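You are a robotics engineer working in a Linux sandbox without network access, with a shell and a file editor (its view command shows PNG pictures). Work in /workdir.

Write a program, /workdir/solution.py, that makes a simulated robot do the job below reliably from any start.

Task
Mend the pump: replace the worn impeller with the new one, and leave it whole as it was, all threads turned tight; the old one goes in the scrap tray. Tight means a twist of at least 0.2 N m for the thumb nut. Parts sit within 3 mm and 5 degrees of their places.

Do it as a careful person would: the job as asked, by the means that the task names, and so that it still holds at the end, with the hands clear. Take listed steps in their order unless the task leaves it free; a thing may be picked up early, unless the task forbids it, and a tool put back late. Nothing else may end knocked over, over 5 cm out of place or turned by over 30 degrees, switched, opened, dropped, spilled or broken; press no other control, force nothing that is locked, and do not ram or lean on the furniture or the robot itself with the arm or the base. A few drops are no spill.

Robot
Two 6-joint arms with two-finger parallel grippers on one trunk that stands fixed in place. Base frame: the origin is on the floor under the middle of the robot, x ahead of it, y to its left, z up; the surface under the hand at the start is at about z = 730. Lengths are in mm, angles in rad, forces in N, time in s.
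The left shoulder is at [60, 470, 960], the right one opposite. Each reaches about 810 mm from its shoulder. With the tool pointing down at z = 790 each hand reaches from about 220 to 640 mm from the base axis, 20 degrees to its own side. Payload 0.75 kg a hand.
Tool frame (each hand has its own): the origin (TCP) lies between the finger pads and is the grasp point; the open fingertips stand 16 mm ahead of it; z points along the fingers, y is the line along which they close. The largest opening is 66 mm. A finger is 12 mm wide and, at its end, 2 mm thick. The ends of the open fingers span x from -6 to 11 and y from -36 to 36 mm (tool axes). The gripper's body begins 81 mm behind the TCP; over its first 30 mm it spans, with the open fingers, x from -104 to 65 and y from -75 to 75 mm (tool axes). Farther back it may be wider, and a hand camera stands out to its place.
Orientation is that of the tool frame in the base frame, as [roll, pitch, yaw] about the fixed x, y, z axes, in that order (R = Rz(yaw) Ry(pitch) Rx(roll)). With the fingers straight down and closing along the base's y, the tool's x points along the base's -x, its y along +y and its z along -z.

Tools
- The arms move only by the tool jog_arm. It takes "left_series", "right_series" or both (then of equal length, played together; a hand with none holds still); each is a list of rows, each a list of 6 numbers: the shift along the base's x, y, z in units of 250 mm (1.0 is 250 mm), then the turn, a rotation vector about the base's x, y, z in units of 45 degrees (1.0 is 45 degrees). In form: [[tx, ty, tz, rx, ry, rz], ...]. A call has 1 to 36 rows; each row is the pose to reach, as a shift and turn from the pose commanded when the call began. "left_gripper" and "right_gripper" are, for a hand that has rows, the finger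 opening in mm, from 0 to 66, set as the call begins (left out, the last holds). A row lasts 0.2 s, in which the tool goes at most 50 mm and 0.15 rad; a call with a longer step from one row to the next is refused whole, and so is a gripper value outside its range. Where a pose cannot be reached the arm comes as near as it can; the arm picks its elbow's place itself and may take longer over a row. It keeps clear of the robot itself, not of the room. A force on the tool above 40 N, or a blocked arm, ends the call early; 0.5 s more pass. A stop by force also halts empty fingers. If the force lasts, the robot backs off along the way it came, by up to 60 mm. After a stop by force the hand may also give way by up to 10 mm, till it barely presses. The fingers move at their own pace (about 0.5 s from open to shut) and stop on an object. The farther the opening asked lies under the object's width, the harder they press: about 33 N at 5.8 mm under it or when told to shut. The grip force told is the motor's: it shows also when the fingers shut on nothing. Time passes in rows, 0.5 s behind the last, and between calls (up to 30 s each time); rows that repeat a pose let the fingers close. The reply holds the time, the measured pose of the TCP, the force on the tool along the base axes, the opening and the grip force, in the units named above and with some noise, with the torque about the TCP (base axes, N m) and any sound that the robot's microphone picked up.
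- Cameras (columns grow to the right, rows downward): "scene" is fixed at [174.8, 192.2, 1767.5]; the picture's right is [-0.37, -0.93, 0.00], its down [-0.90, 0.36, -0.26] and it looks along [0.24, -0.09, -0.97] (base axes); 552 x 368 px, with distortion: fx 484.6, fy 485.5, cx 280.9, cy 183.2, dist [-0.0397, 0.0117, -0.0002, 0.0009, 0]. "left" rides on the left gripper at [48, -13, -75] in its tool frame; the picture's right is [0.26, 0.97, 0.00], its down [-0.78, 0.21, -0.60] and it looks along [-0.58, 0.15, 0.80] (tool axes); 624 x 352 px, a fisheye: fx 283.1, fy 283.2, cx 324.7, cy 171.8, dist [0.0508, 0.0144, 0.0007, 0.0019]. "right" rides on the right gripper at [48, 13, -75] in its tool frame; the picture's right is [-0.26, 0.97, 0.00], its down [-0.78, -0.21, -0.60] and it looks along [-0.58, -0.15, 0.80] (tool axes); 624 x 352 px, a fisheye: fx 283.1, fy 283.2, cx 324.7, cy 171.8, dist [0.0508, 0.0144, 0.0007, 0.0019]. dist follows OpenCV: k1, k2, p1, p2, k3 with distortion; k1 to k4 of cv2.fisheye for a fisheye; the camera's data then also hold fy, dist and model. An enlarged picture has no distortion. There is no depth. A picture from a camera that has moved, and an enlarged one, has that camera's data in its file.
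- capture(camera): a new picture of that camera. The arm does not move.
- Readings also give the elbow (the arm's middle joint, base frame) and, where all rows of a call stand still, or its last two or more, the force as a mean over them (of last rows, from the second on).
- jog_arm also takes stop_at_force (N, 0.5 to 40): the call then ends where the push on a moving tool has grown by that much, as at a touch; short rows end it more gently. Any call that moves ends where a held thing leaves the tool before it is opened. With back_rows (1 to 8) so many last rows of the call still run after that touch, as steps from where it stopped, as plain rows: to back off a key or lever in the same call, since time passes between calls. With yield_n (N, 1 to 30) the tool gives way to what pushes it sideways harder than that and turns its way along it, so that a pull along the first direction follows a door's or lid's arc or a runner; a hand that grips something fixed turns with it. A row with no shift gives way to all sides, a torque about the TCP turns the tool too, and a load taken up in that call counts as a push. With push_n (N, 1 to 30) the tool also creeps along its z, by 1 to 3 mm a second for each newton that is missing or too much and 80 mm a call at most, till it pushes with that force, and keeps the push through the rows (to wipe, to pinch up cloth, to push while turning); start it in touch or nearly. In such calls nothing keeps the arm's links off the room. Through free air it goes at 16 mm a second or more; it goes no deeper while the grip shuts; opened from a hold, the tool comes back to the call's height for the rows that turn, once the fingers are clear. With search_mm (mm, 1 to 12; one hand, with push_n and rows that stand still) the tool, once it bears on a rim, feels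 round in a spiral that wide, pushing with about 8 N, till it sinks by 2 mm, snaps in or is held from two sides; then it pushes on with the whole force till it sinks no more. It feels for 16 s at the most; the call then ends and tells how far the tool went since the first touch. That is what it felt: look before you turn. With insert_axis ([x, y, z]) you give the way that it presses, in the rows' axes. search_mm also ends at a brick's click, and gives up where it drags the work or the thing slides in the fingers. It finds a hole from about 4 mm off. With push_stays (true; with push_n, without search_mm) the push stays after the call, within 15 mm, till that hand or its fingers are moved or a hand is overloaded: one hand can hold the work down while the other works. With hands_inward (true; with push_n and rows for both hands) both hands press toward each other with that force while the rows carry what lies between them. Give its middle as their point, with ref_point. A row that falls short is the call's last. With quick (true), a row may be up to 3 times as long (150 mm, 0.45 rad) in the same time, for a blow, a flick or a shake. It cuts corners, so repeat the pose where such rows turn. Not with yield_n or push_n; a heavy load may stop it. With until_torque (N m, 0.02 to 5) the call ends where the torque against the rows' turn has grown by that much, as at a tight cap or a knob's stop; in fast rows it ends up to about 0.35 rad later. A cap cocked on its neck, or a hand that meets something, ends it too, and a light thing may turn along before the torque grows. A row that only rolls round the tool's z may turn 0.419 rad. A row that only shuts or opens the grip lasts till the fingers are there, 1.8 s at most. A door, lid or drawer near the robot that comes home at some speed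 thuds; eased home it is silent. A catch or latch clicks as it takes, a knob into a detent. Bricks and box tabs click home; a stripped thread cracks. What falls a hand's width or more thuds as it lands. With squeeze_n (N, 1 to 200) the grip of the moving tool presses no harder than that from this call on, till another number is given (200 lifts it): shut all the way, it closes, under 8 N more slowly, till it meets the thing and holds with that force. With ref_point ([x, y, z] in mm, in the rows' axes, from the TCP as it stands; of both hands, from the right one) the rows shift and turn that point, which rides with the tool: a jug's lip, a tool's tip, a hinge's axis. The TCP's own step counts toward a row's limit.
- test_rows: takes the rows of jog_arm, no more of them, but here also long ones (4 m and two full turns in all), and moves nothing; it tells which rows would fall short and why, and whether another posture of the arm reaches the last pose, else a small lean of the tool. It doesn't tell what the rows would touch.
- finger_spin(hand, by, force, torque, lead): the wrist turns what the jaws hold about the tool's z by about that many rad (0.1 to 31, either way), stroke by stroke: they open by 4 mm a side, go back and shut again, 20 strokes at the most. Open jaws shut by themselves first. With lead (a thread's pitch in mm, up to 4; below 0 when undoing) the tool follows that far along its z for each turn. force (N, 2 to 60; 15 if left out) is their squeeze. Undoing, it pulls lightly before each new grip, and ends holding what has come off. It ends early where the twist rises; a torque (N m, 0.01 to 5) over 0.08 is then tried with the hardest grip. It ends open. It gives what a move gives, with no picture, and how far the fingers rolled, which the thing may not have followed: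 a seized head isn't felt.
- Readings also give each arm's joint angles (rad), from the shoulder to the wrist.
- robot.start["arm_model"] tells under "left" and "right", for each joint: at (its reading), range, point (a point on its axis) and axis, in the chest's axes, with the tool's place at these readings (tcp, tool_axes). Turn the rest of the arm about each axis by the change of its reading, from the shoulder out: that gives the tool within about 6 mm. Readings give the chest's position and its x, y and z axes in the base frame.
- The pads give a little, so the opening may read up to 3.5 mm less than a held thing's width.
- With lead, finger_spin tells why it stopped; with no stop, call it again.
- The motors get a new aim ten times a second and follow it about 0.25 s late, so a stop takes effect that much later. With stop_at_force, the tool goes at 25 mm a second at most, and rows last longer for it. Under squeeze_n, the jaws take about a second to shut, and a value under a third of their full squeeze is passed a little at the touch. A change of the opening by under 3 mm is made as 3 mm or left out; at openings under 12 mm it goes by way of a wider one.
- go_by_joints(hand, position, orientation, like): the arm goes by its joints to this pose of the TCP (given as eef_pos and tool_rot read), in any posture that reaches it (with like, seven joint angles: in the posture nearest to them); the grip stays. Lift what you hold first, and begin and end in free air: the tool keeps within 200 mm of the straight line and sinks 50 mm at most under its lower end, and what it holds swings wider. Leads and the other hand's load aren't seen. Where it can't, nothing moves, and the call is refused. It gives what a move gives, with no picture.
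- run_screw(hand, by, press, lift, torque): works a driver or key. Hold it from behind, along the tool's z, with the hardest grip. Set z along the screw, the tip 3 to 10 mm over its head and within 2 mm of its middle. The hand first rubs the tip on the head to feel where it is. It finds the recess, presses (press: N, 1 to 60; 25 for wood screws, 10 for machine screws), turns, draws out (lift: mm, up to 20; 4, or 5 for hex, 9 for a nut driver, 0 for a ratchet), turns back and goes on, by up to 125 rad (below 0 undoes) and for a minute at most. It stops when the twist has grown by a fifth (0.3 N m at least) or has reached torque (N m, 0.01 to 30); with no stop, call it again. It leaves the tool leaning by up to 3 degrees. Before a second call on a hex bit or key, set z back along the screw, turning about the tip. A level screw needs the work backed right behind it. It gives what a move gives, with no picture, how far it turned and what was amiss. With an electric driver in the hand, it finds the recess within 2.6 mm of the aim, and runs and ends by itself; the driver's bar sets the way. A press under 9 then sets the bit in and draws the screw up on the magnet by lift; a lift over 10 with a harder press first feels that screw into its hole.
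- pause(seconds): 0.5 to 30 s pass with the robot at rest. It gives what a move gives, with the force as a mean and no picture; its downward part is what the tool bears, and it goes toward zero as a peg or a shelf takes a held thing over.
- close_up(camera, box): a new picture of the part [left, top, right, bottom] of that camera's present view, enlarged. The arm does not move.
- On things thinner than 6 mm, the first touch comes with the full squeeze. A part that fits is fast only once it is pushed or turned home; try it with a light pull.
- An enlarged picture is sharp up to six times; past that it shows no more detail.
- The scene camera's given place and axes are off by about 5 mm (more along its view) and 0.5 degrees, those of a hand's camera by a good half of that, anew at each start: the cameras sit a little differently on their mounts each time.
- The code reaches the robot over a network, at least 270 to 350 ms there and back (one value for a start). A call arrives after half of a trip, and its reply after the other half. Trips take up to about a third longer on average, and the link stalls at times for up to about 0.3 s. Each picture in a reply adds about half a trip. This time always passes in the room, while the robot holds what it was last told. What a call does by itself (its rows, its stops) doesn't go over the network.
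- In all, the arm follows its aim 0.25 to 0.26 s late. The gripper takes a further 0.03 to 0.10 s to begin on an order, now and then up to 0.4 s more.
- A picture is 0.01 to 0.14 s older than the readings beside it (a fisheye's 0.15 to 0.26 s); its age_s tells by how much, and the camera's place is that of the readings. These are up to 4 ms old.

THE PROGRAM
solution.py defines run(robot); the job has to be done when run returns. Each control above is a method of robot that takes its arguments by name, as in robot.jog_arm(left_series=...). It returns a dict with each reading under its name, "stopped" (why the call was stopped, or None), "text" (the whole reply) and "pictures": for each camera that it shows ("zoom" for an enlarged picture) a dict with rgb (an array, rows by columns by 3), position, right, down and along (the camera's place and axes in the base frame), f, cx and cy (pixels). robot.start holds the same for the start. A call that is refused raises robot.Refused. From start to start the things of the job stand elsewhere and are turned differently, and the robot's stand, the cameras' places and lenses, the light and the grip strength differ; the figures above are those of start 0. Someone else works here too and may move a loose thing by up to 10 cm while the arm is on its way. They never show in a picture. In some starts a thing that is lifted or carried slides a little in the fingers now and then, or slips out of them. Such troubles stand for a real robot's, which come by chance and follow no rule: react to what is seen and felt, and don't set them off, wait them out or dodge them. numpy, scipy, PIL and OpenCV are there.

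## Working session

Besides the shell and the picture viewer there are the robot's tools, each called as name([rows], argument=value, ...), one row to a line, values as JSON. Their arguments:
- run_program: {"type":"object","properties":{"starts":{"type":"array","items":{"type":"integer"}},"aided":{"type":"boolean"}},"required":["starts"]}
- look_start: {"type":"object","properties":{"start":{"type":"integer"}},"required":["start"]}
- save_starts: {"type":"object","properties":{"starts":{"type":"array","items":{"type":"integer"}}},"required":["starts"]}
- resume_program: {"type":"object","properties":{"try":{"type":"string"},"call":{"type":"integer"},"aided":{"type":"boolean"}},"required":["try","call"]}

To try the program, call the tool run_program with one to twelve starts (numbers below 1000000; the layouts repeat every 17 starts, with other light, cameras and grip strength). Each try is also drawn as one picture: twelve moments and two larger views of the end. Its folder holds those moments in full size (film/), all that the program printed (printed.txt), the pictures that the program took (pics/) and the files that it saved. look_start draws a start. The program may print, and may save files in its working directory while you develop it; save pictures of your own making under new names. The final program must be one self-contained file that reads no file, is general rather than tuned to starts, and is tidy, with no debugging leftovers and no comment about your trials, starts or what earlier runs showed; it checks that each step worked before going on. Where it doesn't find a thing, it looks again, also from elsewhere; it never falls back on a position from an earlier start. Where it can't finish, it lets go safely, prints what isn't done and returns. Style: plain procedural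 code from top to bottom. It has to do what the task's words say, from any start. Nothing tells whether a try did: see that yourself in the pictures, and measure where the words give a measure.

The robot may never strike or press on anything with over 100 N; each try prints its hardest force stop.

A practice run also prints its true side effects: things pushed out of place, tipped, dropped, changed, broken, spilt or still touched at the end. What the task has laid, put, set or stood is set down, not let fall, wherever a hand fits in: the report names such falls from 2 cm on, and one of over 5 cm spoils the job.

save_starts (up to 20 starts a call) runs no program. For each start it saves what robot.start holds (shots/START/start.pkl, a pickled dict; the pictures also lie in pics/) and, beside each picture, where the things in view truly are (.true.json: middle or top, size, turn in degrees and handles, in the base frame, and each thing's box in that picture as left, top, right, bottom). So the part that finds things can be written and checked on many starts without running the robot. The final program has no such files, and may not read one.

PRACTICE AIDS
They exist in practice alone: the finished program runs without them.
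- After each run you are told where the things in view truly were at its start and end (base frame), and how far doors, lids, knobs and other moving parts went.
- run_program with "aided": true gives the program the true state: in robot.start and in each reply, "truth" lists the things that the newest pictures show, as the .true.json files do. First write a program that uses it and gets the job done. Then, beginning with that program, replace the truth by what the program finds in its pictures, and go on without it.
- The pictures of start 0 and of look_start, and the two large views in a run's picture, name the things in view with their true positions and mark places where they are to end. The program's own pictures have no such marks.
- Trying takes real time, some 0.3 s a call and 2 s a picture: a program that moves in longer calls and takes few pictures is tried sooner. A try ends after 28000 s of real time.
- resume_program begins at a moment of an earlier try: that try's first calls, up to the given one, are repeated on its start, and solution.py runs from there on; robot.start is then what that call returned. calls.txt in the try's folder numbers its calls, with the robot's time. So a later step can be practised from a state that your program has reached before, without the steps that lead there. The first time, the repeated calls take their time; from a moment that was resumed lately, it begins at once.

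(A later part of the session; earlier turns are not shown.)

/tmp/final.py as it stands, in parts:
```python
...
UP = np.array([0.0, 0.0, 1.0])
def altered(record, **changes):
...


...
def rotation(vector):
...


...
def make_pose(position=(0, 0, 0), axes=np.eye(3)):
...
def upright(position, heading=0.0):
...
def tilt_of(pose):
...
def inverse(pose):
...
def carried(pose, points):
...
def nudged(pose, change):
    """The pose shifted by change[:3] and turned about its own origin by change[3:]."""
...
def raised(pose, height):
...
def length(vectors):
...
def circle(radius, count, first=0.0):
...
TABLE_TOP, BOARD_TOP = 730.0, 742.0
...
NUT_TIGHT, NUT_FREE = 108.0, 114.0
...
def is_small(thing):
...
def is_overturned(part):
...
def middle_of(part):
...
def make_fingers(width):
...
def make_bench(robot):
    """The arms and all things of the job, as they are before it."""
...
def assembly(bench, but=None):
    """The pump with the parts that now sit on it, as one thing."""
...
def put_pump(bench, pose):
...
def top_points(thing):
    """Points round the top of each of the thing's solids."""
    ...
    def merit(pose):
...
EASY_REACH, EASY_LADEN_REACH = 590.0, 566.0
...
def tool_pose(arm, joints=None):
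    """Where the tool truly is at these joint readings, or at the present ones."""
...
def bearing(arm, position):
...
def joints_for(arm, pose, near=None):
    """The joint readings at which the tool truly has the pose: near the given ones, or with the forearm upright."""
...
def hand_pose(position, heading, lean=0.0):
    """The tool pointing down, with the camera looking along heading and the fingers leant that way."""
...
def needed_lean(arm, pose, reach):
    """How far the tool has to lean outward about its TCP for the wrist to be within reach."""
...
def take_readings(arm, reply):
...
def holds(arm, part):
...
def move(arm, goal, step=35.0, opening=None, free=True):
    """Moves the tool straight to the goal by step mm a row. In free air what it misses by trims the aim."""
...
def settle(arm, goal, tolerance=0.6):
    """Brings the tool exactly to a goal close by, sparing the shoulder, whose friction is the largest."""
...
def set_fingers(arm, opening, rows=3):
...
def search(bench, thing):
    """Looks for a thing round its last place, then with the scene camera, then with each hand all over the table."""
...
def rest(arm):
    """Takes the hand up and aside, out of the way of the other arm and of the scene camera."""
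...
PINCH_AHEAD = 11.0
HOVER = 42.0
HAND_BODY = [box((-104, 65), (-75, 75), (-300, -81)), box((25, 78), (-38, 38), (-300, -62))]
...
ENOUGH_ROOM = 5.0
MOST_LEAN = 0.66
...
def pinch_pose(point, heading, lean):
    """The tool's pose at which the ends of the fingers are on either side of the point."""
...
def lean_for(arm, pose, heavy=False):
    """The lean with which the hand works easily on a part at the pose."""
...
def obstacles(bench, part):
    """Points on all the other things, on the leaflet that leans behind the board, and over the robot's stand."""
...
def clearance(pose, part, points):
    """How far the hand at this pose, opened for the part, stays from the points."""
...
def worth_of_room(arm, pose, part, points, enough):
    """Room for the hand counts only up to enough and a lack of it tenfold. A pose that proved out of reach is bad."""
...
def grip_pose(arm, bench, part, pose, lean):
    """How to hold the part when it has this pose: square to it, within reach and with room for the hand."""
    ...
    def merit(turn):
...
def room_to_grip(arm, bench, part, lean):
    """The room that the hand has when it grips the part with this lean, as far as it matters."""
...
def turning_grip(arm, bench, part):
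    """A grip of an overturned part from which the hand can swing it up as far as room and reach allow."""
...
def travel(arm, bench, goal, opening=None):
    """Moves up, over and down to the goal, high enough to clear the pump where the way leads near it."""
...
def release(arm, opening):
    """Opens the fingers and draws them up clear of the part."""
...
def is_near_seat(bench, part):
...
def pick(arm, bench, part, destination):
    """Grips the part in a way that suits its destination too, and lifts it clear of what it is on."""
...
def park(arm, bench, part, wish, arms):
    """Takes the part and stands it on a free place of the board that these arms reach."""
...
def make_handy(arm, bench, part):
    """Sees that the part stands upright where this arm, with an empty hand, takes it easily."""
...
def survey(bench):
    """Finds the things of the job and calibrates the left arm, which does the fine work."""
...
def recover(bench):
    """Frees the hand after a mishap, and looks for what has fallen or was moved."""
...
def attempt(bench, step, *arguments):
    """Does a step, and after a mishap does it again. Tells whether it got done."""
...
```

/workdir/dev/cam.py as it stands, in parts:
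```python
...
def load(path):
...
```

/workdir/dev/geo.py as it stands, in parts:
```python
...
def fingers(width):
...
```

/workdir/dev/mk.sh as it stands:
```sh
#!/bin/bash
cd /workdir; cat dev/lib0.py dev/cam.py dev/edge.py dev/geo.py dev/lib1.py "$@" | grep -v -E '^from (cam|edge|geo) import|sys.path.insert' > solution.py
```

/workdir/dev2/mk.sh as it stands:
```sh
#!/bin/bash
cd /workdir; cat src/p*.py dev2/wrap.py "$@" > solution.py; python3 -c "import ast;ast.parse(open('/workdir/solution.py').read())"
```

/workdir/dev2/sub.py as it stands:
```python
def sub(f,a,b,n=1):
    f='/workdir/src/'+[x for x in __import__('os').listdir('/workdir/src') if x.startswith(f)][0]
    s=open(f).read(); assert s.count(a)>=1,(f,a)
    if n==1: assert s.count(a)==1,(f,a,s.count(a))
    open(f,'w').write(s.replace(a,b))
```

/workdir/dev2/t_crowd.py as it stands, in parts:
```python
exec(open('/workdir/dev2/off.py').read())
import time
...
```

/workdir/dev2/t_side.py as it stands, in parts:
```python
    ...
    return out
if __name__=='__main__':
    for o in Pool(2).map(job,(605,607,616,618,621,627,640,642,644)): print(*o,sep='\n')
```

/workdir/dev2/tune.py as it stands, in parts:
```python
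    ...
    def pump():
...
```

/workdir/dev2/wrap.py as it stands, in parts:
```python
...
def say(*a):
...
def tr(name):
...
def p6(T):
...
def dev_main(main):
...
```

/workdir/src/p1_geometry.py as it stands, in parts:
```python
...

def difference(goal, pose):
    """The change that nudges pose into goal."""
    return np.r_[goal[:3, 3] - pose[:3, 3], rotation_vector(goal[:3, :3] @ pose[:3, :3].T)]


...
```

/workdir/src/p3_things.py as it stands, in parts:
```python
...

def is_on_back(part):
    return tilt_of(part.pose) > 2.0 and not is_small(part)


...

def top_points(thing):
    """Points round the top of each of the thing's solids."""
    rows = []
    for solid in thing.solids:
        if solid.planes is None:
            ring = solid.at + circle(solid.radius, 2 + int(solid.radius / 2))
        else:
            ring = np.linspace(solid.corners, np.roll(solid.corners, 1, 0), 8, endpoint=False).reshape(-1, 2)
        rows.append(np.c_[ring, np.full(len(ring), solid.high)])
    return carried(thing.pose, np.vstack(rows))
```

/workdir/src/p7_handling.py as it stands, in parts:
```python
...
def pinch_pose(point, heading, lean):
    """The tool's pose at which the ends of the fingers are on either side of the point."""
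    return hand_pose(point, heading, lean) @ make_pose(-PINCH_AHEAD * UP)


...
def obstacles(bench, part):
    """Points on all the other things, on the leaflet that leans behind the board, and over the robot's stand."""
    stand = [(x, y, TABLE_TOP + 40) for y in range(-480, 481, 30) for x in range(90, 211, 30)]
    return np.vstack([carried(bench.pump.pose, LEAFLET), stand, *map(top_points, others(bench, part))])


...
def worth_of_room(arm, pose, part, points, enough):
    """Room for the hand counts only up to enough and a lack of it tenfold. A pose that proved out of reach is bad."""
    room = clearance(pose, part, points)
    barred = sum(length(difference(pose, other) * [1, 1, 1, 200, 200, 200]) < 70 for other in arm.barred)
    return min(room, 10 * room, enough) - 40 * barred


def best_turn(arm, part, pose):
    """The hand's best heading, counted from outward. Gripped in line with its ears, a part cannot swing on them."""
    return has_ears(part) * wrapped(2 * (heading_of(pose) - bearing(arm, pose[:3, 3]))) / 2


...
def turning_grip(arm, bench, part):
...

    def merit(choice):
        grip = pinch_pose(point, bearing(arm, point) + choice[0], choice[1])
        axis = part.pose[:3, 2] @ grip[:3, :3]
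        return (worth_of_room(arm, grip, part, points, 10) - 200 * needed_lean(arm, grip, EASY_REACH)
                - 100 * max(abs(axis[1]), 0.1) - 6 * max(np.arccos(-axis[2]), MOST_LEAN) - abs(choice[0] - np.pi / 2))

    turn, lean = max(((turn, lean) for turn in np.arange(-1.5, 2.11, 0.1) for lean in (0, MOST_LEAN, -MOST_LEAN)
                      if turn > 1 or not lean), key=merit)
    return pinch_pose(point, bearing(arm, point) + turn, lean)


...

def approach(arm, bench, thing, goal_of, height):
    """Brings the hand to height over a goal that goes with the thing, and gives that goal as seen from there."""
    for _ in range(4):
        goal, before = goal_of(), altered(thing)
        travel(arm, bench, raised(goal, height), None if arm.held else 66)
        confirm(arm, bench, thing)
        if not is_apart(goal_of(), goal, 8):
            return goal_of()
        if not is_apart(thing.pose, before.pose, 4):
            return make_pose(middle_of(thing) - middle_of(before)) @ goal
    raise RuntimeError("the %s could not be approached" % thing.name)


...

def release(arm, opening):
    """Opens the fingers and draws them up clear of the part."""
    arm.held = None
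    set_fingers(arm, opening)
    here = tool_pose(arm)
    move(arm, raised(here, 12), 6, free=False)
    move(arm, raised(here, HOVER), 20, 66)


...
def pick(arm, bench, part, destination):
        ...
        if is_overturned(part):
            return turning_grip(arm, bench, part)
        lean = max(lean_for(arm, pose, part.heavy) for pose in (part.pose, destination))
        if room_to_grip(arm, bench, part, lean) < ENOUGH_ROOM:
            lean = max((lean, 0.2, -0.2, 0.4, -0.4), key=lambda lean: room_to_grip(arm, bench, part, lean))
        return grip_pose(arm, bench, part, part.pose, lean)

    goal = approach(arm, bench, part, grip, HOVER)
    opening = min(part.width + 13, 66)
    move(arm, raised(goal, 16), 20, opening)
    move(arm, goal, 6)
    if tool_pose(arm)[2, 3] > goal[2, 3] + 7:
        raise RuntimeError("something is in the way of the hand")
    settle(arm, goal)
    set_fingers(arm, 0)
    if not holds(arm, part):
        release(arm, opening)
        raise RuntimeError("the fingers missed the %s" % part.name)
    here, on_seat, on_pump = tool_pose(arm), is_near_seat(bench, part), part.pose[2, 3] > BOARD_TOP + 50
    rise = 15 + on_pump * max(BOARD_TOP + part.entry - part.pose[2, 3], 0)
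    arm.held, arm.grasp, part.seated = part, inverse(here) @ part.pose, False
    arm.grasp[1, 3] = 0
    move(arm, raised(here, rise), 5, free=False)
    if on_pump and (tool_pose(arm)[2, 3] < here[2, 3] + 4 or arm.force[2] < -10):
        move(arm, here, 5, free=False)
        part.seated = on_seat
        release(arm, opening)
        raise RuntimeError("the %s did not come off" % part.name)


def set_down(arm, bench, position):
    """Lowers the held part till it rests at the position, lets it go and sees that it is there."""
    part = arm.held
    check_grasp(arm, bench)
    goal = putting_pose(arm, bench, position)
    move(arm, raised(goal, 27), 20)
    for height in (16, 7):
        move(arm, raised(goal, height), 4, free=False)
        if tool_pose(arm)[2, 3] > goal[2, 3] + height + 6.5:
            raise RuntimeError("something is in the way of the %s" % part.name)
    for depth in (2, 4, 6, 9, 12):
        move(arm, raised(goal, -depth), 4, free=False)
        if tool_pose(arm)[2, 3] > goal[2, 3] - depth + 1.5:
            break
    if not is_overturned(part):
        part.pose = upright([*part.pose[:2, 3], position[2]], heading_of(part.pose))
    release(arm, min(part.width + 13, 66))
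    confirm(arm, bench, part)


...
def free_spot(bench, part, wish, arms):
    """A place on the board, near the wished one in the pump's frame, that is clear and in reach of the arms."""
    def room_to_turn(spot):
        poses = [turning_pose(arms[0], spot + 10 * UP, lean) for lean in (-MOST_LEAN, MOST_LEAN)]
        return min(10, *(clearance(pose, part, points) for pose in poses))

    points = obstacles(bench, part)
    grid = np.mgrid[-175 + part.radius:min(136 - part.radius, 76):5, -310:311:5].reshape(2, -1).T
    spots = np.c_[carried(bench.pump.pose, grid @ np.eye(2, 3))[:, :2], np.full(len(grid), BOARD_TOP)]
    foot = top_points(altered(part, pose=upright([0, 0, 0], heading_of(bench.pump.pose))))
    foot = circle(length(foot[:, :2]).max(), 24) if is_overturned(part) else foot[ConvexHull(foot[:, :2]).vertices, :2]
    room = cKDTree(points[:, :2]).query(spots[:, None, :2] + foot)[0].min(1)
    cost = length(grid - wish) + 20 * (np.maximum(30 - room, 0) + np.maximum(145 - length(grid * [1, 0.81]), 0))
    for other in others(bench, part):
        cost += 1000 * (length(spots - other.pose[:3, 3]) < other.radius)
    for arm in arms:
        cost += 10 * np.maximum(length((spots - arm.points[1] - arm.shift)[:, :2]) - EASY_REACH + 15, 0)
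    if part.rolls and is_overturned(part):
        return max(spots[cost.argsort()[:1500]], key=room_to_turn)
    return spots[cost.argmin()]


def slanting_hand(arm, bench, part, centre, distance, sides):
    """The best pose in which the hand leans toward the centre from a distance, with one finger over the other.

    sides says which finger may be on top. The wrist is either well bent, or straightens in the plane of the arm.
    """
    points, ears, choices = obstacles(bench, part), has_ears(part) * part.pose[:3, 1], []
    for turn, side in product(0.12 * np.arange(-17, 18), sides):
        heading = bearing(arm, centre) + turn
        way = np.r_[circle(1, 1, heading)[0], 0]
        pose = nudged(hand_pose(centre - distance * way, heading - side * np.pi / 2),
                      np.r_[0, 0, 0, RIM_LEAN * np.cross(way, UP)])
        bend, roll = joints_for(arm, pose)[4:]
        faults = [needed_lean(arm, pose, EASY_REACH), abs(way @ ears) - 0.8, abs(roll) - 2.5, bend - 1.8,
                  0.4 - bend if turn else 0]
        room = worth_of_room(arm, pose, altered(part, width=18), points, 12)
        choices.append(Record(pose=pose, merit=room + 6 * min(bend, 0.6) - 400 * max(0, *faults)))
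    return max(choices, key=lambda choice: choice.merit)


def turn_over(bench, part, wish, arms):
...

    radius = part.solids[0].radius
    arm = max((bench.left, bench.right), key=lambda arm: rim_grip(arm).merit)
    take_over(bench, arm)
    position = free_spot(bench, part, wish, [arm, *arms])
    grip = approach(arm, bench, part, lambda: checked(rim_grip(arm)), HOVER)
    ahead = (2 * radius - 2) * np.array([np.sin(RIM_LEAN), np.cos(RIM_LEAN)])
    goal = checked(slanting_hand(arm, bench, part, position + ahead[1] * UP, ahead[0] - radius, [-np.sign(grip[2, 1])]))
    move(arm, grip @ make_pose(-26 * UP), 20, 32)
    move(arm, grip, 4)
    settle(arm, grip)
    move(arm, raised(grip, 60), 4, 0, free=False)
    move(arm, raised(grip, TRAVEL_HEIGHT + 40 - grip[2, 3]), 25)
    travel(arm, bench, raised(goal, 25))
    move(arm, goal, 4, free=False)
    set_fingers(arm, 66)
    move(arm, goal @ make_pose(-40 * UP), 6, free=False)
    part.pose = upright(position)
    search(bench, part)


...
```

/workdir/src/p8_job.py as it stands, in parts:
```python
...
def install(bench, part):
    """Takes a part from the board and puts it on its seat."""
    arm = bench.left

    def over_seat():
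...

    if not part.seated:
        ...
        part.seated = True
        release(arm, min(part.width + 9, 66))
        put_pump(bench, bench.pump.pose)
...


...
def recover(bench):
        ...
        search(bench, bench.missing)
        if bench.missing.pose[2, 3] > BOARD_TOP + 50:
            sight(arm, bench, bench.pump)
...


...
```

```bash
cd /workdir && cat > dev2/t_crowd2.py <<'EOF'
exec(open('/workdir/dev2/off.py').read())
rng=np.random.default_rng(1)
b=make_bench(_R); arm=b.left
put_pump(b,upright([429,130,742],0)); b.tray.pose=upright([339,-140,742],np.pi/2); b.new.pose=upright([470,-142,742])
nut=b.nuts[0]; nut.seated=False
def inside(solid,p):
    if solid.planes is not None: return (p@solid.planes[:,:3].T+solid.planes[:,3]).max(1)<=0
    return (length(p[:,:2]-solid.at)<=solid.radius)&(p[:,2]>=solid.low)&(p[:,2]<=solid.high)
G=np.mgrid[-90:90:3.,-96:96:3.,1:140:3.]; P=G.reshape(3,-1).T
occ=np.zeros(len(P),bool)
for s in assembly(b).solids: occ|=inside(s,P)
from scipy import ndimage
o=occ.reshape(G.shape[1:]); surf=o&~ndimage.binary_erosion(o); dense=carried(b.pump.pose,P[surf.ravel()]); tree=cKDTree(P[occ]); print(len(dense))
HS={w:HAND_BODY+make_fingers(w).solids for w in (39,66)}
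def clr(pose,pts,w=39):
    l=carried(inverse(pose),pts)
    return min((l@s.planes[:,:3].T+s.planes[:,3]).max(1).min() for s in HS[w])
def samples(n):
    out=[]
    while len(out)<n:
        xy=rng.uniform([-110,-120],[110,120]); on=abs(xy[0])<59.6 and abs(xy[1])<79.5
        kind=rng.choice(3,p=[.35,.4,.25]); z=(8.3 if on else 0)+(13 if kind==2 else 8)
        R=rotation(rng.uniform(0,6.28)*UP)@rotation([[0,np.pi,np.pi/2][kind],0,0])
        ring=np.c_[circle(11,12),np.zeros(12)]@R.T+[*xy,z+3]
        d=tree.query(ring)[0].min()
        if 2.5<d<22: out.append((kind,b.pump.pose@make_pose([*xy,z],R)@make_pose(-8*UP)))
    return out
def path_room(g,mode):
    back=UP if mode=='v' else -g[:3,2]
    at=lambda h: nudged(g,[*back*h,0,0,0])
    r=[clr(at(h),dense) for h in (0,8,16)]+[clr(at(30),dense,66)]+[clr(raised(at(42),h),dense,66) for h in (0,20,40,60,80)]
    return min(r)
def present():
    if is_overturned(nut): return turning_grip(arm,b,nut)
    lean=lean_for(arm,nut.pose)
    if room_to_grip(arm,b,nut,lean)<ENOUGH_ROOM: lean=max((lean,.2,-.2,.4,-.4),key=lambda l:room_to_grip(arm,b,nut,l))
    return grip_pose(arm,b,nut,nut.pose,lean)
if __name__=='__main__':
  res=[]
  for kind,pose in samples(60):
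    nut.pose=pose; g=present(); best={}
    point=middle_of(nut)+2*UP; cands=[]
    for turn in np.arange(-2.4,2.41,.2):
        for lean in (0,.33,-.33,.66,-.66):
            q=pinch_pose(point,bearing(arm,point)+turn,lean)
            if abs(q[:3,1]@pose[:3,2])>.25 or needed_lean(arm,q,EASY_REACH)>0: continue
            j=joints_for(arm,q)
            if j[4]>1.9 or abs(j[5])>2.8: continue
            c=clr(q,dense)
            cands.append((c,q))
    cands.sort(key=lambda c:-c[0]); cands=cands[:10]
    row=[clr(g,dense),path_room(g,'v'),path_room(g,'a')]+[max([path_room(q,m) for c,q in cands]+[-99]) for m in 'va']
    res.append(row); print(kind,carried(inverse(b.pump.pose),middle_of(nut)).round(),np.array(row).round(1),flush=True)
  res=np.array(res); print((res>-1).mean(0),(res>-3).mean(0))
EOF
timeout 560 python3 dev2/t_crowd2.py
```

```text
9897
0 [  3. 108.   8.] [ 4.4  4.4  4.4 19.9 19.9]
0 [-37.  69.  16.] [ 4.1  4.1  4.1 -0.5 -0.5]
0 [-81. -23.   8.] [ 1.7  1.7  1.7  8.3 12.2]
1 [ 55. -53.  16.] [-14.5 -18.7 -17.1 -19.5 -19.1]
1 [-75. 113.   8.] [ 8.9  8.9  8.9 18.7 19.4]
1 [27. 66. 16.] [-6.5 -6.5 -6.5 -0.6 -0.5]
1 [31. 85.  8.] [-3.2 -3.2 -3.2 -3.2 -3.2]
1 [75.  2.  8.] [-13.6 -17.6 -13.6  -5.4  -3.1]
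2 [78. 87. 13.] [-0.8 -0.8 -0.8  1.2  1.2]
1 [ -50. -118.    8.] [5.2 5.2 5.2 8.  8. ]
0 [ 74. -52.   8.] [ -6.2 -10.5  -8.3 -18.5 -16.4]
0 [ 67. 111.   8.] [15.5 15.3 15.5 16.1 16.1]
1 [ 87. -19.   8.] [-19.1 -19.6 -19.3 -11.3  -5.2]
2 [ 38. 101.  13.] [-1.1 -1.1 -1.1 -1.1 -1.1]
2 [ 35. -61.  21.] [-13.6 -16.1 -13.6 -20.7 -20.7]
2 [  73. -105.   13.] [ -7.2 -10.5 -10.5 -26.3 -26.3]
1 [-87.  32.   8.] [ 7.8  3.3  7.8 12.1 12.5]
1 [ 68. -38.   8.] [-18.8 -18.8 -19.7 -18.8 -18.1]
1 [-53.  63.  16.] [-14.1 -17.1 -14.1  -0.   -0. ]
1 [19. 82.  8.] [-3.3 -3.3 -3.3 -3.  -2.9]
0 [-48. -45.  16.] [-6.1 -6.1 -6.1 -4.  -1.2]
1 [ 21. 100.   8.] [0.8 0.8 0.8 6.5 8.5]
0 [-93.  -3.   8.] [ 5.9  5.9  5.9 15.  19.5]
0 [ 1. 68. 16.] [-2.6 -2.6 -2.6 -0.4 -0.4]
2 [  6. -84.  13.] [-2.7 -2.7 -2.7 -2.7 -2.7]
0 [-69. -26.   8.] [-2.1 -2.1 -2.1 -1.5  1.5]
2 [77. 25. 13.] [ -7.8 -12.4  -7.8 -27.4 -27.4]
0 [-30.  63.  16.] [-0.9 -2.5 -0.9 -0.7 -0.5]
1 [79. 56.  8.] [-3.2 -6.7 -3.2 -0.9 -0.9]
1 [ 9. 66. 16.] [-12.2 -12.2 -12.2  -0.3  -0.3]
0 [-75. 108.   8.] [16.8 16.6 16.8 15.4 15.4]
0 [-78.  52.   8.] [1.6 1.6 1.6 4.  5.1]
0 [-84. -34.   8.] [4.7 4.7 4.7 9.1 9.8]
0 [-53. -57.  16.] [3.9 2.2 3.9 1.  3. ]
1 [53. 36. 16.] [-12.5 -16.  -12.5   1.2   2.9]
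0 [-8. 92.  8.] [-0.7 -0.7 -0.7  5.8  5.8]
0 [  72. -105.    8.] [  3.2   2.2   3.2 -20.5 -20.5]
0 [ 56. -39.  16.] [ -9.  -11.4  -9.  -19.2 -18.1]
1 [ -7. -98.   8.] [-4.6 -5.6 -4.6 -2.2 -2.2]
0 [-33.  61.  16.] [-0.8 -2.4 -0.8 -1.3 -0.1]
1 [  74. -107.    8.] [ -2.5  -5.6  -5.6 -19.7 -19.7]
1 [ 26. -60.  16.] [-10.4 -14.4 -10.4 -17.4 -13.8]
1 [ -30. -106.    8.] [-2.4 -2.4 -2.4 -1.6 -1.6]
0 [ -95. -101.    8.] [12.7 12.7 12.7 24.  24. ]
0 [-71.  30.   8.] [-0.8 -0.8 -0.8  1.4  1.9]
2 [  73. -108.   13.] [ -5.6  -6.2  -6.2 -18.4 -19.8]
1 [-65. -35.   8.] [-4.9 -4.9 -4.9 -2.7 -2.3]
1 [-83. 112.   8.] [ 7.7  7.7  7.7 20.8 21.5]
2 [-31. 107.  13.] [ 7.6  7.6  7.6 11.7 13.5]
1 [-67.  -5.   8.] [-2.4 -3.7 -2.6 -3.4 -2.5]
0 [69. -8.  8.] [ -5.6  -7.2  -5.6 -10.6  -4.9]
0 [ 47. -68.  16.] [ -0.7  -5.9  -0.7 -19.1 -18.1]
0 [  25. -111.    8.] [  1.1   1.1   1.1 -14.   -1.9]
0 [  7. -82.   8.] [-2.8 -2.8 -2.8 -4.2 -4.2]
1 [-6. 72. 16.] [-12.4 -12.4 -12.4  -0.2  -0.2]
0 [ 81. -73.   8.] [ -2.8  -7.7  -9.  -19.6 -19.4]
1 [-80.  13.   8.] [ 5.   0.9  5.   5.7 10.2]
0 [ 12. 102.   8.] [ 3.3  3.3  3.3 11.  11. ]
2 [-52.  51.  21.] [-13.5 -13.5 -13.5  -8.9  -8.9]
2 [46. 54. 21.] [-1.4 -9.3 -1.4 -3.4 -3.4]
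[0.43 0.38 0.43 0.48 0.52] [0.6  0.52 0.57 0.6  0.67]
```

```bash
cd /workdir && cat > dev2/t_where.py <<'EOF'
import glob,re,numpy as np
n=0
for f in sorted(glob.glob('runs/04[2-9]*/dev.txt')+glob.glob('runs/059*/dev.txt')):
    pump=None; drop=None
    L=open(f).read().split('\n')
    for i,l in enumerate(L):
        m=re.search(r'fit \d+ pump share (0\.[6-9]).*?\(([-\d.]+) ([-\d.]+) ',l)
        if m: pump=np.array([float(m[2]),float(m[3])])
        m=re.search(r'DROP (.*) row \d+ from \(([-\d.]+) ([-\d.]+) ([-\d.]+)',l)
        if m: drop=[round(float(x)) for x in m.groups()[1:]]
        m=re.search(r'FOUND (.*?) \(([-\d.]+) ([-\d.]+) ([-\d.]+) .* tilt (\d+) ',l)
        if m:
            n+=1; p=np.array([float(m[2]),float(m[3])])-pump; z=float(m[4])-742
            if abs(p[0])<130 and abs(p[1])<135 and z<70 and not (p[0]<-110 and p[1]<-90):
                nxt=[]
                for k in L[i+1:]:
                    if 'CHECKPOINT' in k: break
                    if 'TROUBLE' in k: nxt.append(k.split('TROUBLE in ')[1][:40])
                print(f[5:17],m[1],drop,'->',p.round(),round(z),'t',m[5],nxt[:3])
print(n)
EOF
python3 dev2/t_where.py
```

```text
046_start139 right thumb nut [-42, 75, 155] -> [-114.  100.] 2 t 0 []
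047_start149 right thumb nut [-46, 96, 158] -> [-45. 101.] 1 t 0 []
047_start149 right thumb nut [-56, 98, 142] -> [-68.  87.] 5 t 42 ['pick something is in the way of the hand', 'pick something is in the way of the hand', 'pick something is in the way of the hand']
047_start151 left thumb nut [-2, 67, 136] -> [-64. 112.] 0 t 0 []
049_start165 right thumb nut [-49, 106, 157] -> [-52. 109.] 2 t 0 []
049_start165 worn impeller [-86, -78, 152] -> [-89. -82.] 2 t 0 []
049_start165 right thumb nut [-60, 103, 140] -> [-104.   79.] 21 t 178 []
049_start166 left thumb nut [0, 126, 156] -> [  6. 125.] 2 t 0 []
049_start171 left thumb nut [0, 94, 159] -> [ 4. 95.] 0 t 0 []
049_start173 cover [17, 93, 155] -> [121. 102.] 5 t 22 ['pick the cover is not where it was', 'pick the cover is not where it was', 'pick the cover is not where it was']
049_start174 right thumb nut [-40, 76, 160] -> [-40.  78.] 10 t 0 []
049_start175 right thumb nut [-41, 76, 158] -> [-45. 120.] 22 t 178 []
049_start175 left thumb nut [-2, 94, 158] -> [-0. 97.] 2 t 0 []
059_start180 cover [21, 121, 153] -> [ 30. 115.] 2 t 0 []
059_start187 right thumb nut [-3, -64, 156] -> [-97. -57.] 14 t 175 []
241
```

```bash
cd /workdir && cp -r src src_old12 && cat > /tmp/e.py <<'EOF'
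exec(open('/workdir/dev2/sub.py').read())
sub('p1', '''def difference(goal, pose):''', '''def backed(pose, distance):
    return pose @ make_pose(-distance * UP)


def difference(goal, pose):''')
sub('p3', '''def is_on_back(part):''', '''def is_on_pump(part):
    return part.pose[2, 3] > BOARD_TOP + 50


def is_on_back(part):''')
sub('p3', '''def top_points(thing):
    """Points round the top of each of the thing's solids."""
    rows = []
    for solid in thing.solids:
        if solid.planes is None:
            ring = solid.at + circle(solid.radius, 2 + int(solid.radius / 2))
        else:
            ring = np.linspace(solid.corners, np.roll(solid.corners, 1, 0), 8, endpoint=False).reshape(-1, 2)
        rows.append(np.c_[ring, np.full(len(ring), solid.high)])
''', '''def wall_points(thing):
    """Rings of points round each of the thing's solids, from its top downward."""
    rows = []
    for solid in thing.solids:
        if solid.planes is None:
            ring = solid.at + circle(solid.radius, 2 + int(0.8 * solid.radius))
        else:
            ring = np.vstack([np.linspace(start, end, 1 + int(length(end - start) / 8), endpoint=False)
                              for start, end in zip(solid.corners, np.roll(solid.corners, 1, 0))])
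        rows += [np.c_[ring, np.full(len(ring), height)] for height in np.arange(solid.high, solid.low, -14)]
''')
sub('p7', "*map(top_points, others", "*map(wall_points, others")
sub('p7', "    foot = top_points(", "    foot = wall_points(")
sub('p7', "    return hand_pose(point, heading, lean) @ make_pose(-PINCH_AHEAD * UP)\n", "    return backed(hand_pose(point, heading, lean), PINCH_AHEAD)\n")
sub('p7', "A pose that proved out of reach is bad.", "A pose that has failed is bad.")
sub('p7', '''def best_turn(arm, part, pose):''', '''def awkwardness(arm, pose, in_plane):
    """By how much the pose is hard for the arm. Its wrist has to be well bent, unless it leans in the arm's plane."""
    bend, roll = joints_for(arm, pose)[4:]
    return max(0, needed_lean(arm, pose, EASY_REACH), abs(roll) - 2.5, bend - 1.8, 0 if in_plane else 0.4 - bend)


def best_turn(arm, part, pose):''')
sub('p7', '''    def merit(choice):
        grip = pinch_pose(point, bearing(arm, point) + choice[0], choice[1])
        axis = part.pose[:3, 2] @ grip[:3, :3]
        return (worth_of_room(arm, grip, part, points, 10) - 200 * needed_lean(arm, grip, EASY_REACH)
                - 100 * max(abs(axis[1]), 0.1) - 6 * max(np.arccos(-axis[2]), MOST_LEAN) - abs(choice[0] - np.pi / 2))

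    turn, lean = max(((turn, lean) for turn in np.arange(-1.5, 2.11, 0.1) for lean in (0, MOST_LEAN, -MOST_LEAN)
                      if turn > 1 or not lean), key=merit)
    return pinch_pose(point, bearing(arm, point) + turn, lean)
''', '''    def merit(turn, lean):
        grip = pinch_pose(point, bearing(arm, point) + turn, lean)
        axis = part.pose[:3, 2] @ grip[:3, :3]
        effort = 6 + 200 * awkwardness(arm, grip, not turn) if lean and turn < 1.05 else 0
        return (worth_of_room(arm, grip, part, points, 10) - 200 * needed_lean(arm, grip, EASY_REACH) - effort
                - 100 * max(abs(axis[1]), 0.1) - 6 * max(np.arccos(-axis[2]), MOST_LEAN) - abs(turn - np.pi / 2))

    choices = product(0.1 * np.arange(-15, 22), MOST_LEAN * np.array([0, 1, -1, 0.5, -0.5]))
    turn, lean = max(choices, key=lambda choice: merit(*choice))
    return pinch_pose(point, bearing(arm, point) + turn, lean)
''')
sub('p7', '''def approach(arm, bench, thing, goal_of, height):
    """Brings the hand to height over a goal that goes with the thing, and gives that goal as seen from there."""
    for _ in range(4):
        goal, before = goal_of(), altered(thing)
        travel(arm, bench, raised(goal, height), None if arm.held else 66)
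''', '''def way_out(pose, thing, distance):
    """The hand drawn up from a thing; from a small part, which may lie under something, it goes along the fingers."""
    return backed(pose, distance) if is_small(thing) and not is_on_pump(thing) else raised(pose, distance)


def approach(arm, bench, thing, goal_of, distance):
    """Brings the hand to a distance from a goal that goes with the thing, and gives that goal as seen from there."""
    for _ in range(4):
        goal, before = goal_of(), altered(thing)
        travel(arm, bench, way_out(goal, thing, distance), None if arm.held else 66)
''')
sub('p7', '''def release(arm, opening):
    """Opens the fingers and draws them up clear of the part."""
    arm.held = None
    set_fingers(arm, opening)
    here = tool_pose(arm)
    move(arm, raised(here, 12), 6, free=False)
    move(arm, raised(here, HOVER), 20, 66)
''', '''def release(arm, part, opening):
    """Opens the fingers and draws them clear of the part."""
    arm.held = None
    set_fingers(arm, opening)
    here = tool_pose(arm)
    move(arm, way_out(here, part, 12), 6, free=False)
    move(arm, way_out(here, part, HOVER), 20, 66)


def close_in(arm, part, goal, opening, cramped):
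    """Puts the fingers round the part and shuts them. In a cramped place the hand feels its way in short steps."""
    first, *distances = (35, 28, 21, 14, 7, 0) if cramped else (16, 0)
    move(arm, way_out(goal, part, first), 20, opening)
    for distance in distances:
        move(arm, way_out(goal, part, distance), 6)
        if tool_pose(arm)[2, 3] > way_out(goal, part, distance)[2, 3] + 7:
            release(arm, part, opening)
            raise RuntimeError("something is in the way of the hand")
    settle(arm, goal)
    set_fingers(arm, 0)
    if not holds(arm, part):
        release(arm, part, opening)
        raise RuntimeError("the fingers missed the %s" % part.name)
''')
sub('p7', '''    opening = min(part.width + 13, 66)
    move(arm, raised(goal, 16), 20, opening)
    move(arm, goal, 6)
    if tool_pose(arm)[2, 3] > goal[2, 3] + 7:
        raise RuntimeError("something is in the way of the hand")
    settle(arm, goal)
    set_fingers(arm, 0)
    if not holds(arm, part):
        release(arm, opening)
        raise RuntimeError("the fingers missed the %s" % part.name)
    here, on_seat, on_pump = tool_pose(arm), is_near_seat(bench, part), part.pose[2, 3] > BOARD_TOP + 50
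    rise = 15 + on_pump * max(BOARD_TOP + part.entry - part.pose[2, 3], 0)
''', '''    opening = min(part.width + 13, 66)
    cramped = not part.seated and clearance(goal, part, obstacles(bench, part)) < ENOUGH_ROOM
    arm.barred.append(goal)
    close_in(arm, part, goal, opening, cramped)
    arm.barred.pop()
    here, on_seat, on_pump = tool_pose(arm), is_near_seat(bench, part), is_on_pump(part)
    rise = 15 + (max(BOARD_TOP + part.entry - part.pose[2, 3], 0) if on_pump else 30 * cramped)
''')
sub('p7', "    move(arm, raised(here, rise), 5, free=False)\n", "    move(arm, way_out(here, part, rise), 5, free=False)\n")
sub('p7', '''        part.seated = on_seat
        release(arm, opening)''', '''        part.seated = on_seat
        release(arm, part, opening)''')
sub('p7', "    release(arm, min(part.width + 13, 66))", "    release(arm, part, min(part.width + 13, 66))")
sub('p8', "release(arm, min(part.width + 9, 66))", "release(arm, part, min(part.width + 9, 66))")
sub('p8', "if bench.missing.pose[2, 3] > BOARD_TOP + 50:", "if is_on_pump(bench.missing):")
sub('p7', '''    sides says which finger may be on top. The wrist is either well bent, or straightens in the plane of the arm.
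''', '''    sides says which finger may be on top.
''')
sub('p7', '''        bend, roll = joints_for(arm, pose)[4:]
        faults = [needed_lean(arm, pose, EASY_REACH), abs(way @ ears) - 0.8, abs(roll) - 2.5, bend - 1.8,
                  0.4 - bend if turn else 0]
        room = worth_of_room(arm, pose, altered(part, width=18), points, 12)
        choices.append(Record(pose=pose, merit=room + 6 * min(bend, 0.6) - 400 * max(0, *faults)))
''', '''        fault = max(awkwardness(arm, pose, not turn), abs(way @ ears) - 0.8)
        room = worth_of_room(arm, pose, altered(part, width=18), points, 12)
        choices.append(Record(pose=pose, merit=room + 6 * min(joints_for(arm, pose)[4], 0.6) - 400 * fault))
''')
sub('p7', "move(arm, grip @ make_pose(-26 * UP), 20, 32)", "move(arm, backed(grip, 26), 20, 32)")
sub('p7', "move(arm, goal @ make_pose(-40 * UP), 6, free=False)", "move(arm, backed(goal, 40), 6, free=False)")
EOF
python3 /tmp/e.py; awk 'length>120' src/p*.py; grep -n "top_points\|release(" src/*.py; python3 dev2/t_crowd.py; timeout 500 python3 dev2/t_crowd2.py | cut -c1-60 | tail -62
```

```text
src/p7_handling.py:164:def release(arm, part, opening):
src/p7_handling.py:180:            release(arm, part, opening)
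src/p7_handling.py:185:        release(arm, part, opening)
src/p7_handling.py:219:        release(arm, part, opening)
src/p7_handling.py:239:    release(arm, part, min(part.width + 13, 66))
src/p8_job.py:72:        release(arm, part, min(part.width + 9, 66))
0.29494404792785645
2063
tcp [351.28 172.58 764.69] z [ 0.61 -0.05 -0.79] cam at hover [266.68 167.13 836.07] [ 0.96  0.07 -0.28]
0 -0.9 -2.0  axis -0.9
8 -2.1 -0.2  axis 3.0
16 -0.5 0.7  axis 6.9
24 -0.8 0.6  axis 12.8
32 -1.1 0.2  axis 15.3
42 0.2 1.3  axis 21.8
52 -0.8 0.6  axis 26.5
70 11.9 11.6  axis 37.2
90 10.9 10.0  axis 47.7
110 20.3 20.3  axis 59.6
[[-3.05433, 3.05433], [-1.81514, 1.22173], [0.0, 0.0], [0.03491, 3.10669], [-3.05433, 3.05433], [-1.8326, 2.19911], [-3.05433, 3.05433]]
9897
0 [  3. 108.   8.] [ 4.4  4.4  4.4 19.9 19.9]
0 [-37.  69.  16.] [ 4.1  4.1  4.1 -0.5 -0.5]
0 [-81. -23.   8.] [ 1.7  1.7  1.7  8.3 12.2]
1 [ 55. -53.  16.] [-14.5 -18.7 -17.1 -19.5 -19.1]
1 [-75. 113.   8.] [ 8.9  8.9  8.9 18.7 19.4]
1 [27. 66. 16.] [-0.5 -0.5 -0.5 -0.6 -0.5]
1 [31. 85.  8.] [-3.2 -7.1 -3.2 -3.2 -3.2]
1 [75.  2.  8.] [ -8.1 -14.2  -8.1  -5.4  -3.1]
2 [78. 87. 13.] [0.8 0.8 0.8 1.2 1.2]
1 [ -50. -118.    8.] [11.8 11.8 11.8  8.   8. ]
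0 [ 74. -52.   8.] [ -6.2 -10.5  -8.3 -18.5 -16.4]
0 [ 67. 111.   8.] [15.5 15.3 15.5 16.1 16.1]
1 [ 87. -19.   8.] [-12.9 -18.9 -12.9 -11.3  -5.2]
2 [ 38. 101.  13.] [-1.1 -1.1 -1.1 -1.1 -1.1]
2 [ 35. -61.  21.] [-14.4 -15.9 -14.4 -20.7 -20.7]
2 [  73. -105.   13.] [-10.3 -10.3 -10.3 -26.3 -26.3]
1 [-87.  32.   8.] [ 7.8  3.3  7.8 12.1 12.5]
1 [ 68. -38.   8.] [-14.6 -19.2 -14.6 -18.8 -18.1]
1 [-53.  63.  16.] [-0.3 -7.2 -0.3 -0.  -0. ]
1 [19. 82.  8.] [-3.7 -3.7 -3.7 -3.  -2.9]
0 [-48. -45.  16.] [-6.1 -6.1 -6.1 -4.  -1.2]
1 [ 21. 100.   8.] [7.5 7.5 7.5 6.5 8.5]
0 [-93.  -3.   8.] [ 5.9  5.9  5.9 15.  19.5]
0 [ 1. 68. 16.] [-2.8 -2.8 -2.8 -0.4 -0.4]
2 [  6. -84.  13.] [-2.7 -2.7 -2.7 -2.7 -2.7]
0 [-69. -26.   8.] [-2.1 -2.1 -2.1 -1.5  1.5]
2 [77. 25. 13.] [ -2.8  -4.   -2.8 -27.4 -27.4]
0 [-30.  63.  16.] [-0.9 -2.5 -0.9 -0.7 -0.5]
1 [79. 56.  8.] [-3.2 -6.7 -3.2 -0.9 -0.9]
1 [ 9. 66. 16.] [-0.3 -0.3 -0.3 -0.3 -0.3]
0 [-75. 108.   8.] [16.8 16.6 16.8 15.4 15.4]
0 [-78.  52.   8.] [1.6 1.6 1.6 4.  5.1]
0 [-84. -34.   8.] [4.7 4.7 4.7 9.1 9.8]
0 [-53. -57.  16.] [3.9 2.2 3.9 1.  3. ]
1 [53. 36. 16.] [-0.5 -6.2 -0.5  1.2  2.9]
0 [-8. 92.  8.] [-0.7 -0.7 -0.7  5.8  5.8]
0 [  72. -105.    8.] [  3.2   2.2   3.2 -20.5 -20.5]
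0 [ 56. -39.  16.] [ -9.  -11.4  -9.  -19.2 -18.1]
1 [ -7. -98.   8.] [-4.6 -5.6 -4.6 -2.2 -2.2]
0 [-33.  61.  16.] [-0.8 -2.4 -0.8 -1.3 -0.1]
1 [  74. -107.    8.] [  2.8   1.8   2.8 -19.7 -19.7]
1 [ 26. -60.  16.] [ -7.6  -9.9  -7.6 -17.4 -13.8]
1 [ -30. -106.    8.] [ 1.6  1.6  1.6 -1.6 -1.6]
0 [ -95. -101.    8.] [12.7 12.7 12.7 24.  24. ]
0 [-71.  30.   8.] [-0.8 -0.8 -0.8  1.4  1.9]
2 [  73. -108.   13.] [ -4.8  -8.5  -8.5 -18.4 -19.8]
1 [-65. -35.   8.] [ -4.2 -10.6  -4.2  -2.7  -2.3]
1 [-83. 112.   8.] [ 7.7  7.7  7.7 20.8 21.5]
2 [-31. 107.  13.] [ 7.6  7.6  7.6 11.7 13.5]
1 [-67.  -5.   8.] [-2.5 -3.4 -2.5 -3.4 -2.5]
0 [69. -8.  8.] [ -5.6  -7.2  -5.6 -10.6  -4.9]
0 [ 47. -68.  16.] [ -0.7  -5.9  -0.7 -19.1 -18.1]
0 [  25. -111.    8.] [  4.4   4.4   4.4 -14.   -1.9]
0 [  7. -82.   8.] [-0.9 -0.9 -0.9 -4.2 -4.2]
1 [-6. 72. 16.] [-0.6 -0.6 -0.6 -0.2 -0.2]
0 [ 81. -73.   8.] [ -0.4  -6.5  -4.2 -19.6 -19.4]
1 [-80.  13.   8.] [10.2  5.7 10.2  5.7 10.2]
0 [ 12. 102.   8.] [ 3.3  3.3  3.3 11.  11. ]
2 [-52.  51.  21.] [ 0.8  0.8  0.8 -8.9 -8.9]
2 [46. 54. 21.] [ 3.4 -4.8  3.4 -3.4 -3.4]
[0.62 0.5  0.6  0.48 0.52] [0.72 0.6  0.7  0.6  0.67]
```

save_starts(starts=[3010])

```text
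shots/3010: start.pkl, pics/000_scene.true.json, pics/000_right.true.json, pics/000_left.true.json
```

```bash
cd /workdir && cat > dev2/x22.py <<'EOF'

def experiment(robot):
    class S: start = pickle.load(open('/workdir/shots/3010/start.pkl', 'rb'))
    bench = make_bench(S)
    for a in (bench, bench.left, bench.right): a.robot = robot
    for a in (bench.left, bench.right):
        if a.side + '_tool_rot' in robot.start: take_readings(a, robot.start)
    arm, part = bench.left, bench.nuts[0]
    part.seated = False; part.seat[2, 3] = NUT_FREE
    survey(bench)
    part.pose = upright([*carried(bench.pump.pose, [-50, 80, 0])[:2], BOARD_TOP]); bench.missing = part
    recover(bench)
    print(p6(part.pose), '%.2f' % tilt_of(part.pose), tr(part.name))
    print(attempt(bench, lambda b: make_handy(b.left, b, part)), p6(part.pose), tr(part.name))
    rest(bench.arm); robot.capture(camera='scene')
run = dev_main(experiment)
EOF
dev2/mk.sh dev2/x22.py
```

```text
(no output)
```

resume_program(try="062_start3010", call=66, aided=true)

```text
start 3010: the program ran to its end; ended at 391 s after 95 calls; force stops 0; side effects: none; picture: runs/064_start3010/film.png
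truly, at the start (base frame, mm): new impeller middle [470.0, -142.0, 753.0], turned 120.0 degrees; pump cover middle [429.0, 130.0, 852.0], turned -90.0 degrees; inlet strainer middle [429.0, 130.0, 863.0], turned -90.0 degrees; thumb nut middle [429.0, 196.0, 858.0], turned -90.0 degrees; thumb nut middle [429.0, 64.0, 858.0], turned -90.0 degrees; scrap tray top [339.0, -140.0, 746.0], turned -90.0 degrees; scrap tray middle [339.0, -140.0, 754.0], turned -90.0 degrees; coolant pump middle [436.0, 130.0, 802.0], turned -90.0 degrees; pump board middle [409.0, 130.0, 742.0], turned -90.0 degrees
truly, at the end (base frame, mm): new impeller middle [470.0, -142.0, 753.0], turned 120.0 degrees; pump cover middle [429.0, 130.0, 852.0], turned -90.0 degrees; inlet strainer middle [429.0, 130.0, 863.0], turned -90.0 degrees; thumb nut middle [429.0, 196.0, 858.0], turned -90.0 degrees; thumb nut middle [324.0, 259.0, 750.0], turned 34.0 degrees; scrap tray top [339.0, -140.0, 746.0], turned -90.0 degrees
(360.3 166.4 766.1 | h 101.8 tilt 20.3 -1.1) 2.78 [(429.0, 196.0, 858.0, -90.0, 0), (358.0, 172.0, 754.0, -166.0, 158)]
True (330.1 252.0 742.3 | h 86.8 tilt 0.0 0.0) [(429.0, 196.0, 858.0, -90.0, 0), (324.0, 259.0, 750.0, 34.0, 0)]
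```

```bash
cd /workdir && cat > dev2/x23.py <<'EOF'

RNG = np.random.default_rng()
def experiment(robot):
    bench = make_bench(robot); arm = bench.left
    attempt(bench, survey)
    attempt(bench, take_off_nut, bench.nuts[0], (-70, 180)); part = bench.nuts[0]; n = 11
    if RNG.random() < 0.34:
        attempt(bench, take_off_nut, bench.nuts[1], (0, 180)); attempt(bench, take_off, bench.strainer, (-80, 305))
        attempt(bench, take_off, bench.cover, (50, 305)); attempt(bench, take_off, bench.cap, (70, 180)); part = bench.cap; n = 8
    P = bench.pump.pose
    for k in range(n):
        if not attempt(bench, lambda b: pick(arm, b, part, part.pose)): break
        pts = obstacles(bench, part)
        for _ in range(500):
            a = RNG.uniform(0.9, 4.6); xy = np.array([np.cos(a), 1.15 * np.sin(a)]) * RNG.uniform(66, 88)
            point = carried(P, [*xy, RNG.uniform(35, 70)]); h = a + np.pi + RNG.uniform(-.5, .5); lean = RNG.uniform(0.2, 0.9)
            if np.cos(h - bearing(arm, point)) < -0.1: h, lean = h + np.pi, -lean
            g = pinch_pose(point, h, lean)
            if awkwardness(arm, g, False) == 0 and clearance(g, altered(part, width=part.width + 4), pts) > 1 and cKDTree(pts).query(point)[0] > 19 and min(clearance(raised(backed(g, 40), z), part, pts) for z in (0, 20, 40, 60, 80)) > 3: break
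        try:
            travel(arm, bench, backed(g, 40)); move(arm, g, 10)
            say('DROP', part.name, 'row', 0, 'from', p6(inverse(P) @ part.pose))
            arm.held = None; set_fingers(arm, part.width + 10); move(arm, backed(g, 40), 10)
        except RuntimeError as e: print('setup', e); arm.held = None; set_fingers(arm, 50)
        part.pose = upright([*point[:2], BOARD_TOP]); bench.missing = part
        def fetch(b):
            if b.missing:
                recover(b); say('FOUND', part.name, p6(part.pose), 'tilt %.0f' % np.degrees(tilt_of(part.pose)), tr(part.name))
                print('at', (middle_of(part) - P[:3, 3]).round(), 'tilt %.0f' % np.degrees(tilt_of(part.pose)))
            if arm.held or length((part.pose - P)[:2, 3]) < 140: park(arm, b, part, (-70, 180), [arm])
            make_handy(arm, b, part)
        if not attempt(bench, fetch): print('FAILED'); break
    attempt(bench, withdraw); robot.capture(camera='scene')
run = dev_main(experiment)
EOF
dev2/mk.sh dev2/x23.py
```

```text
(no output)
```

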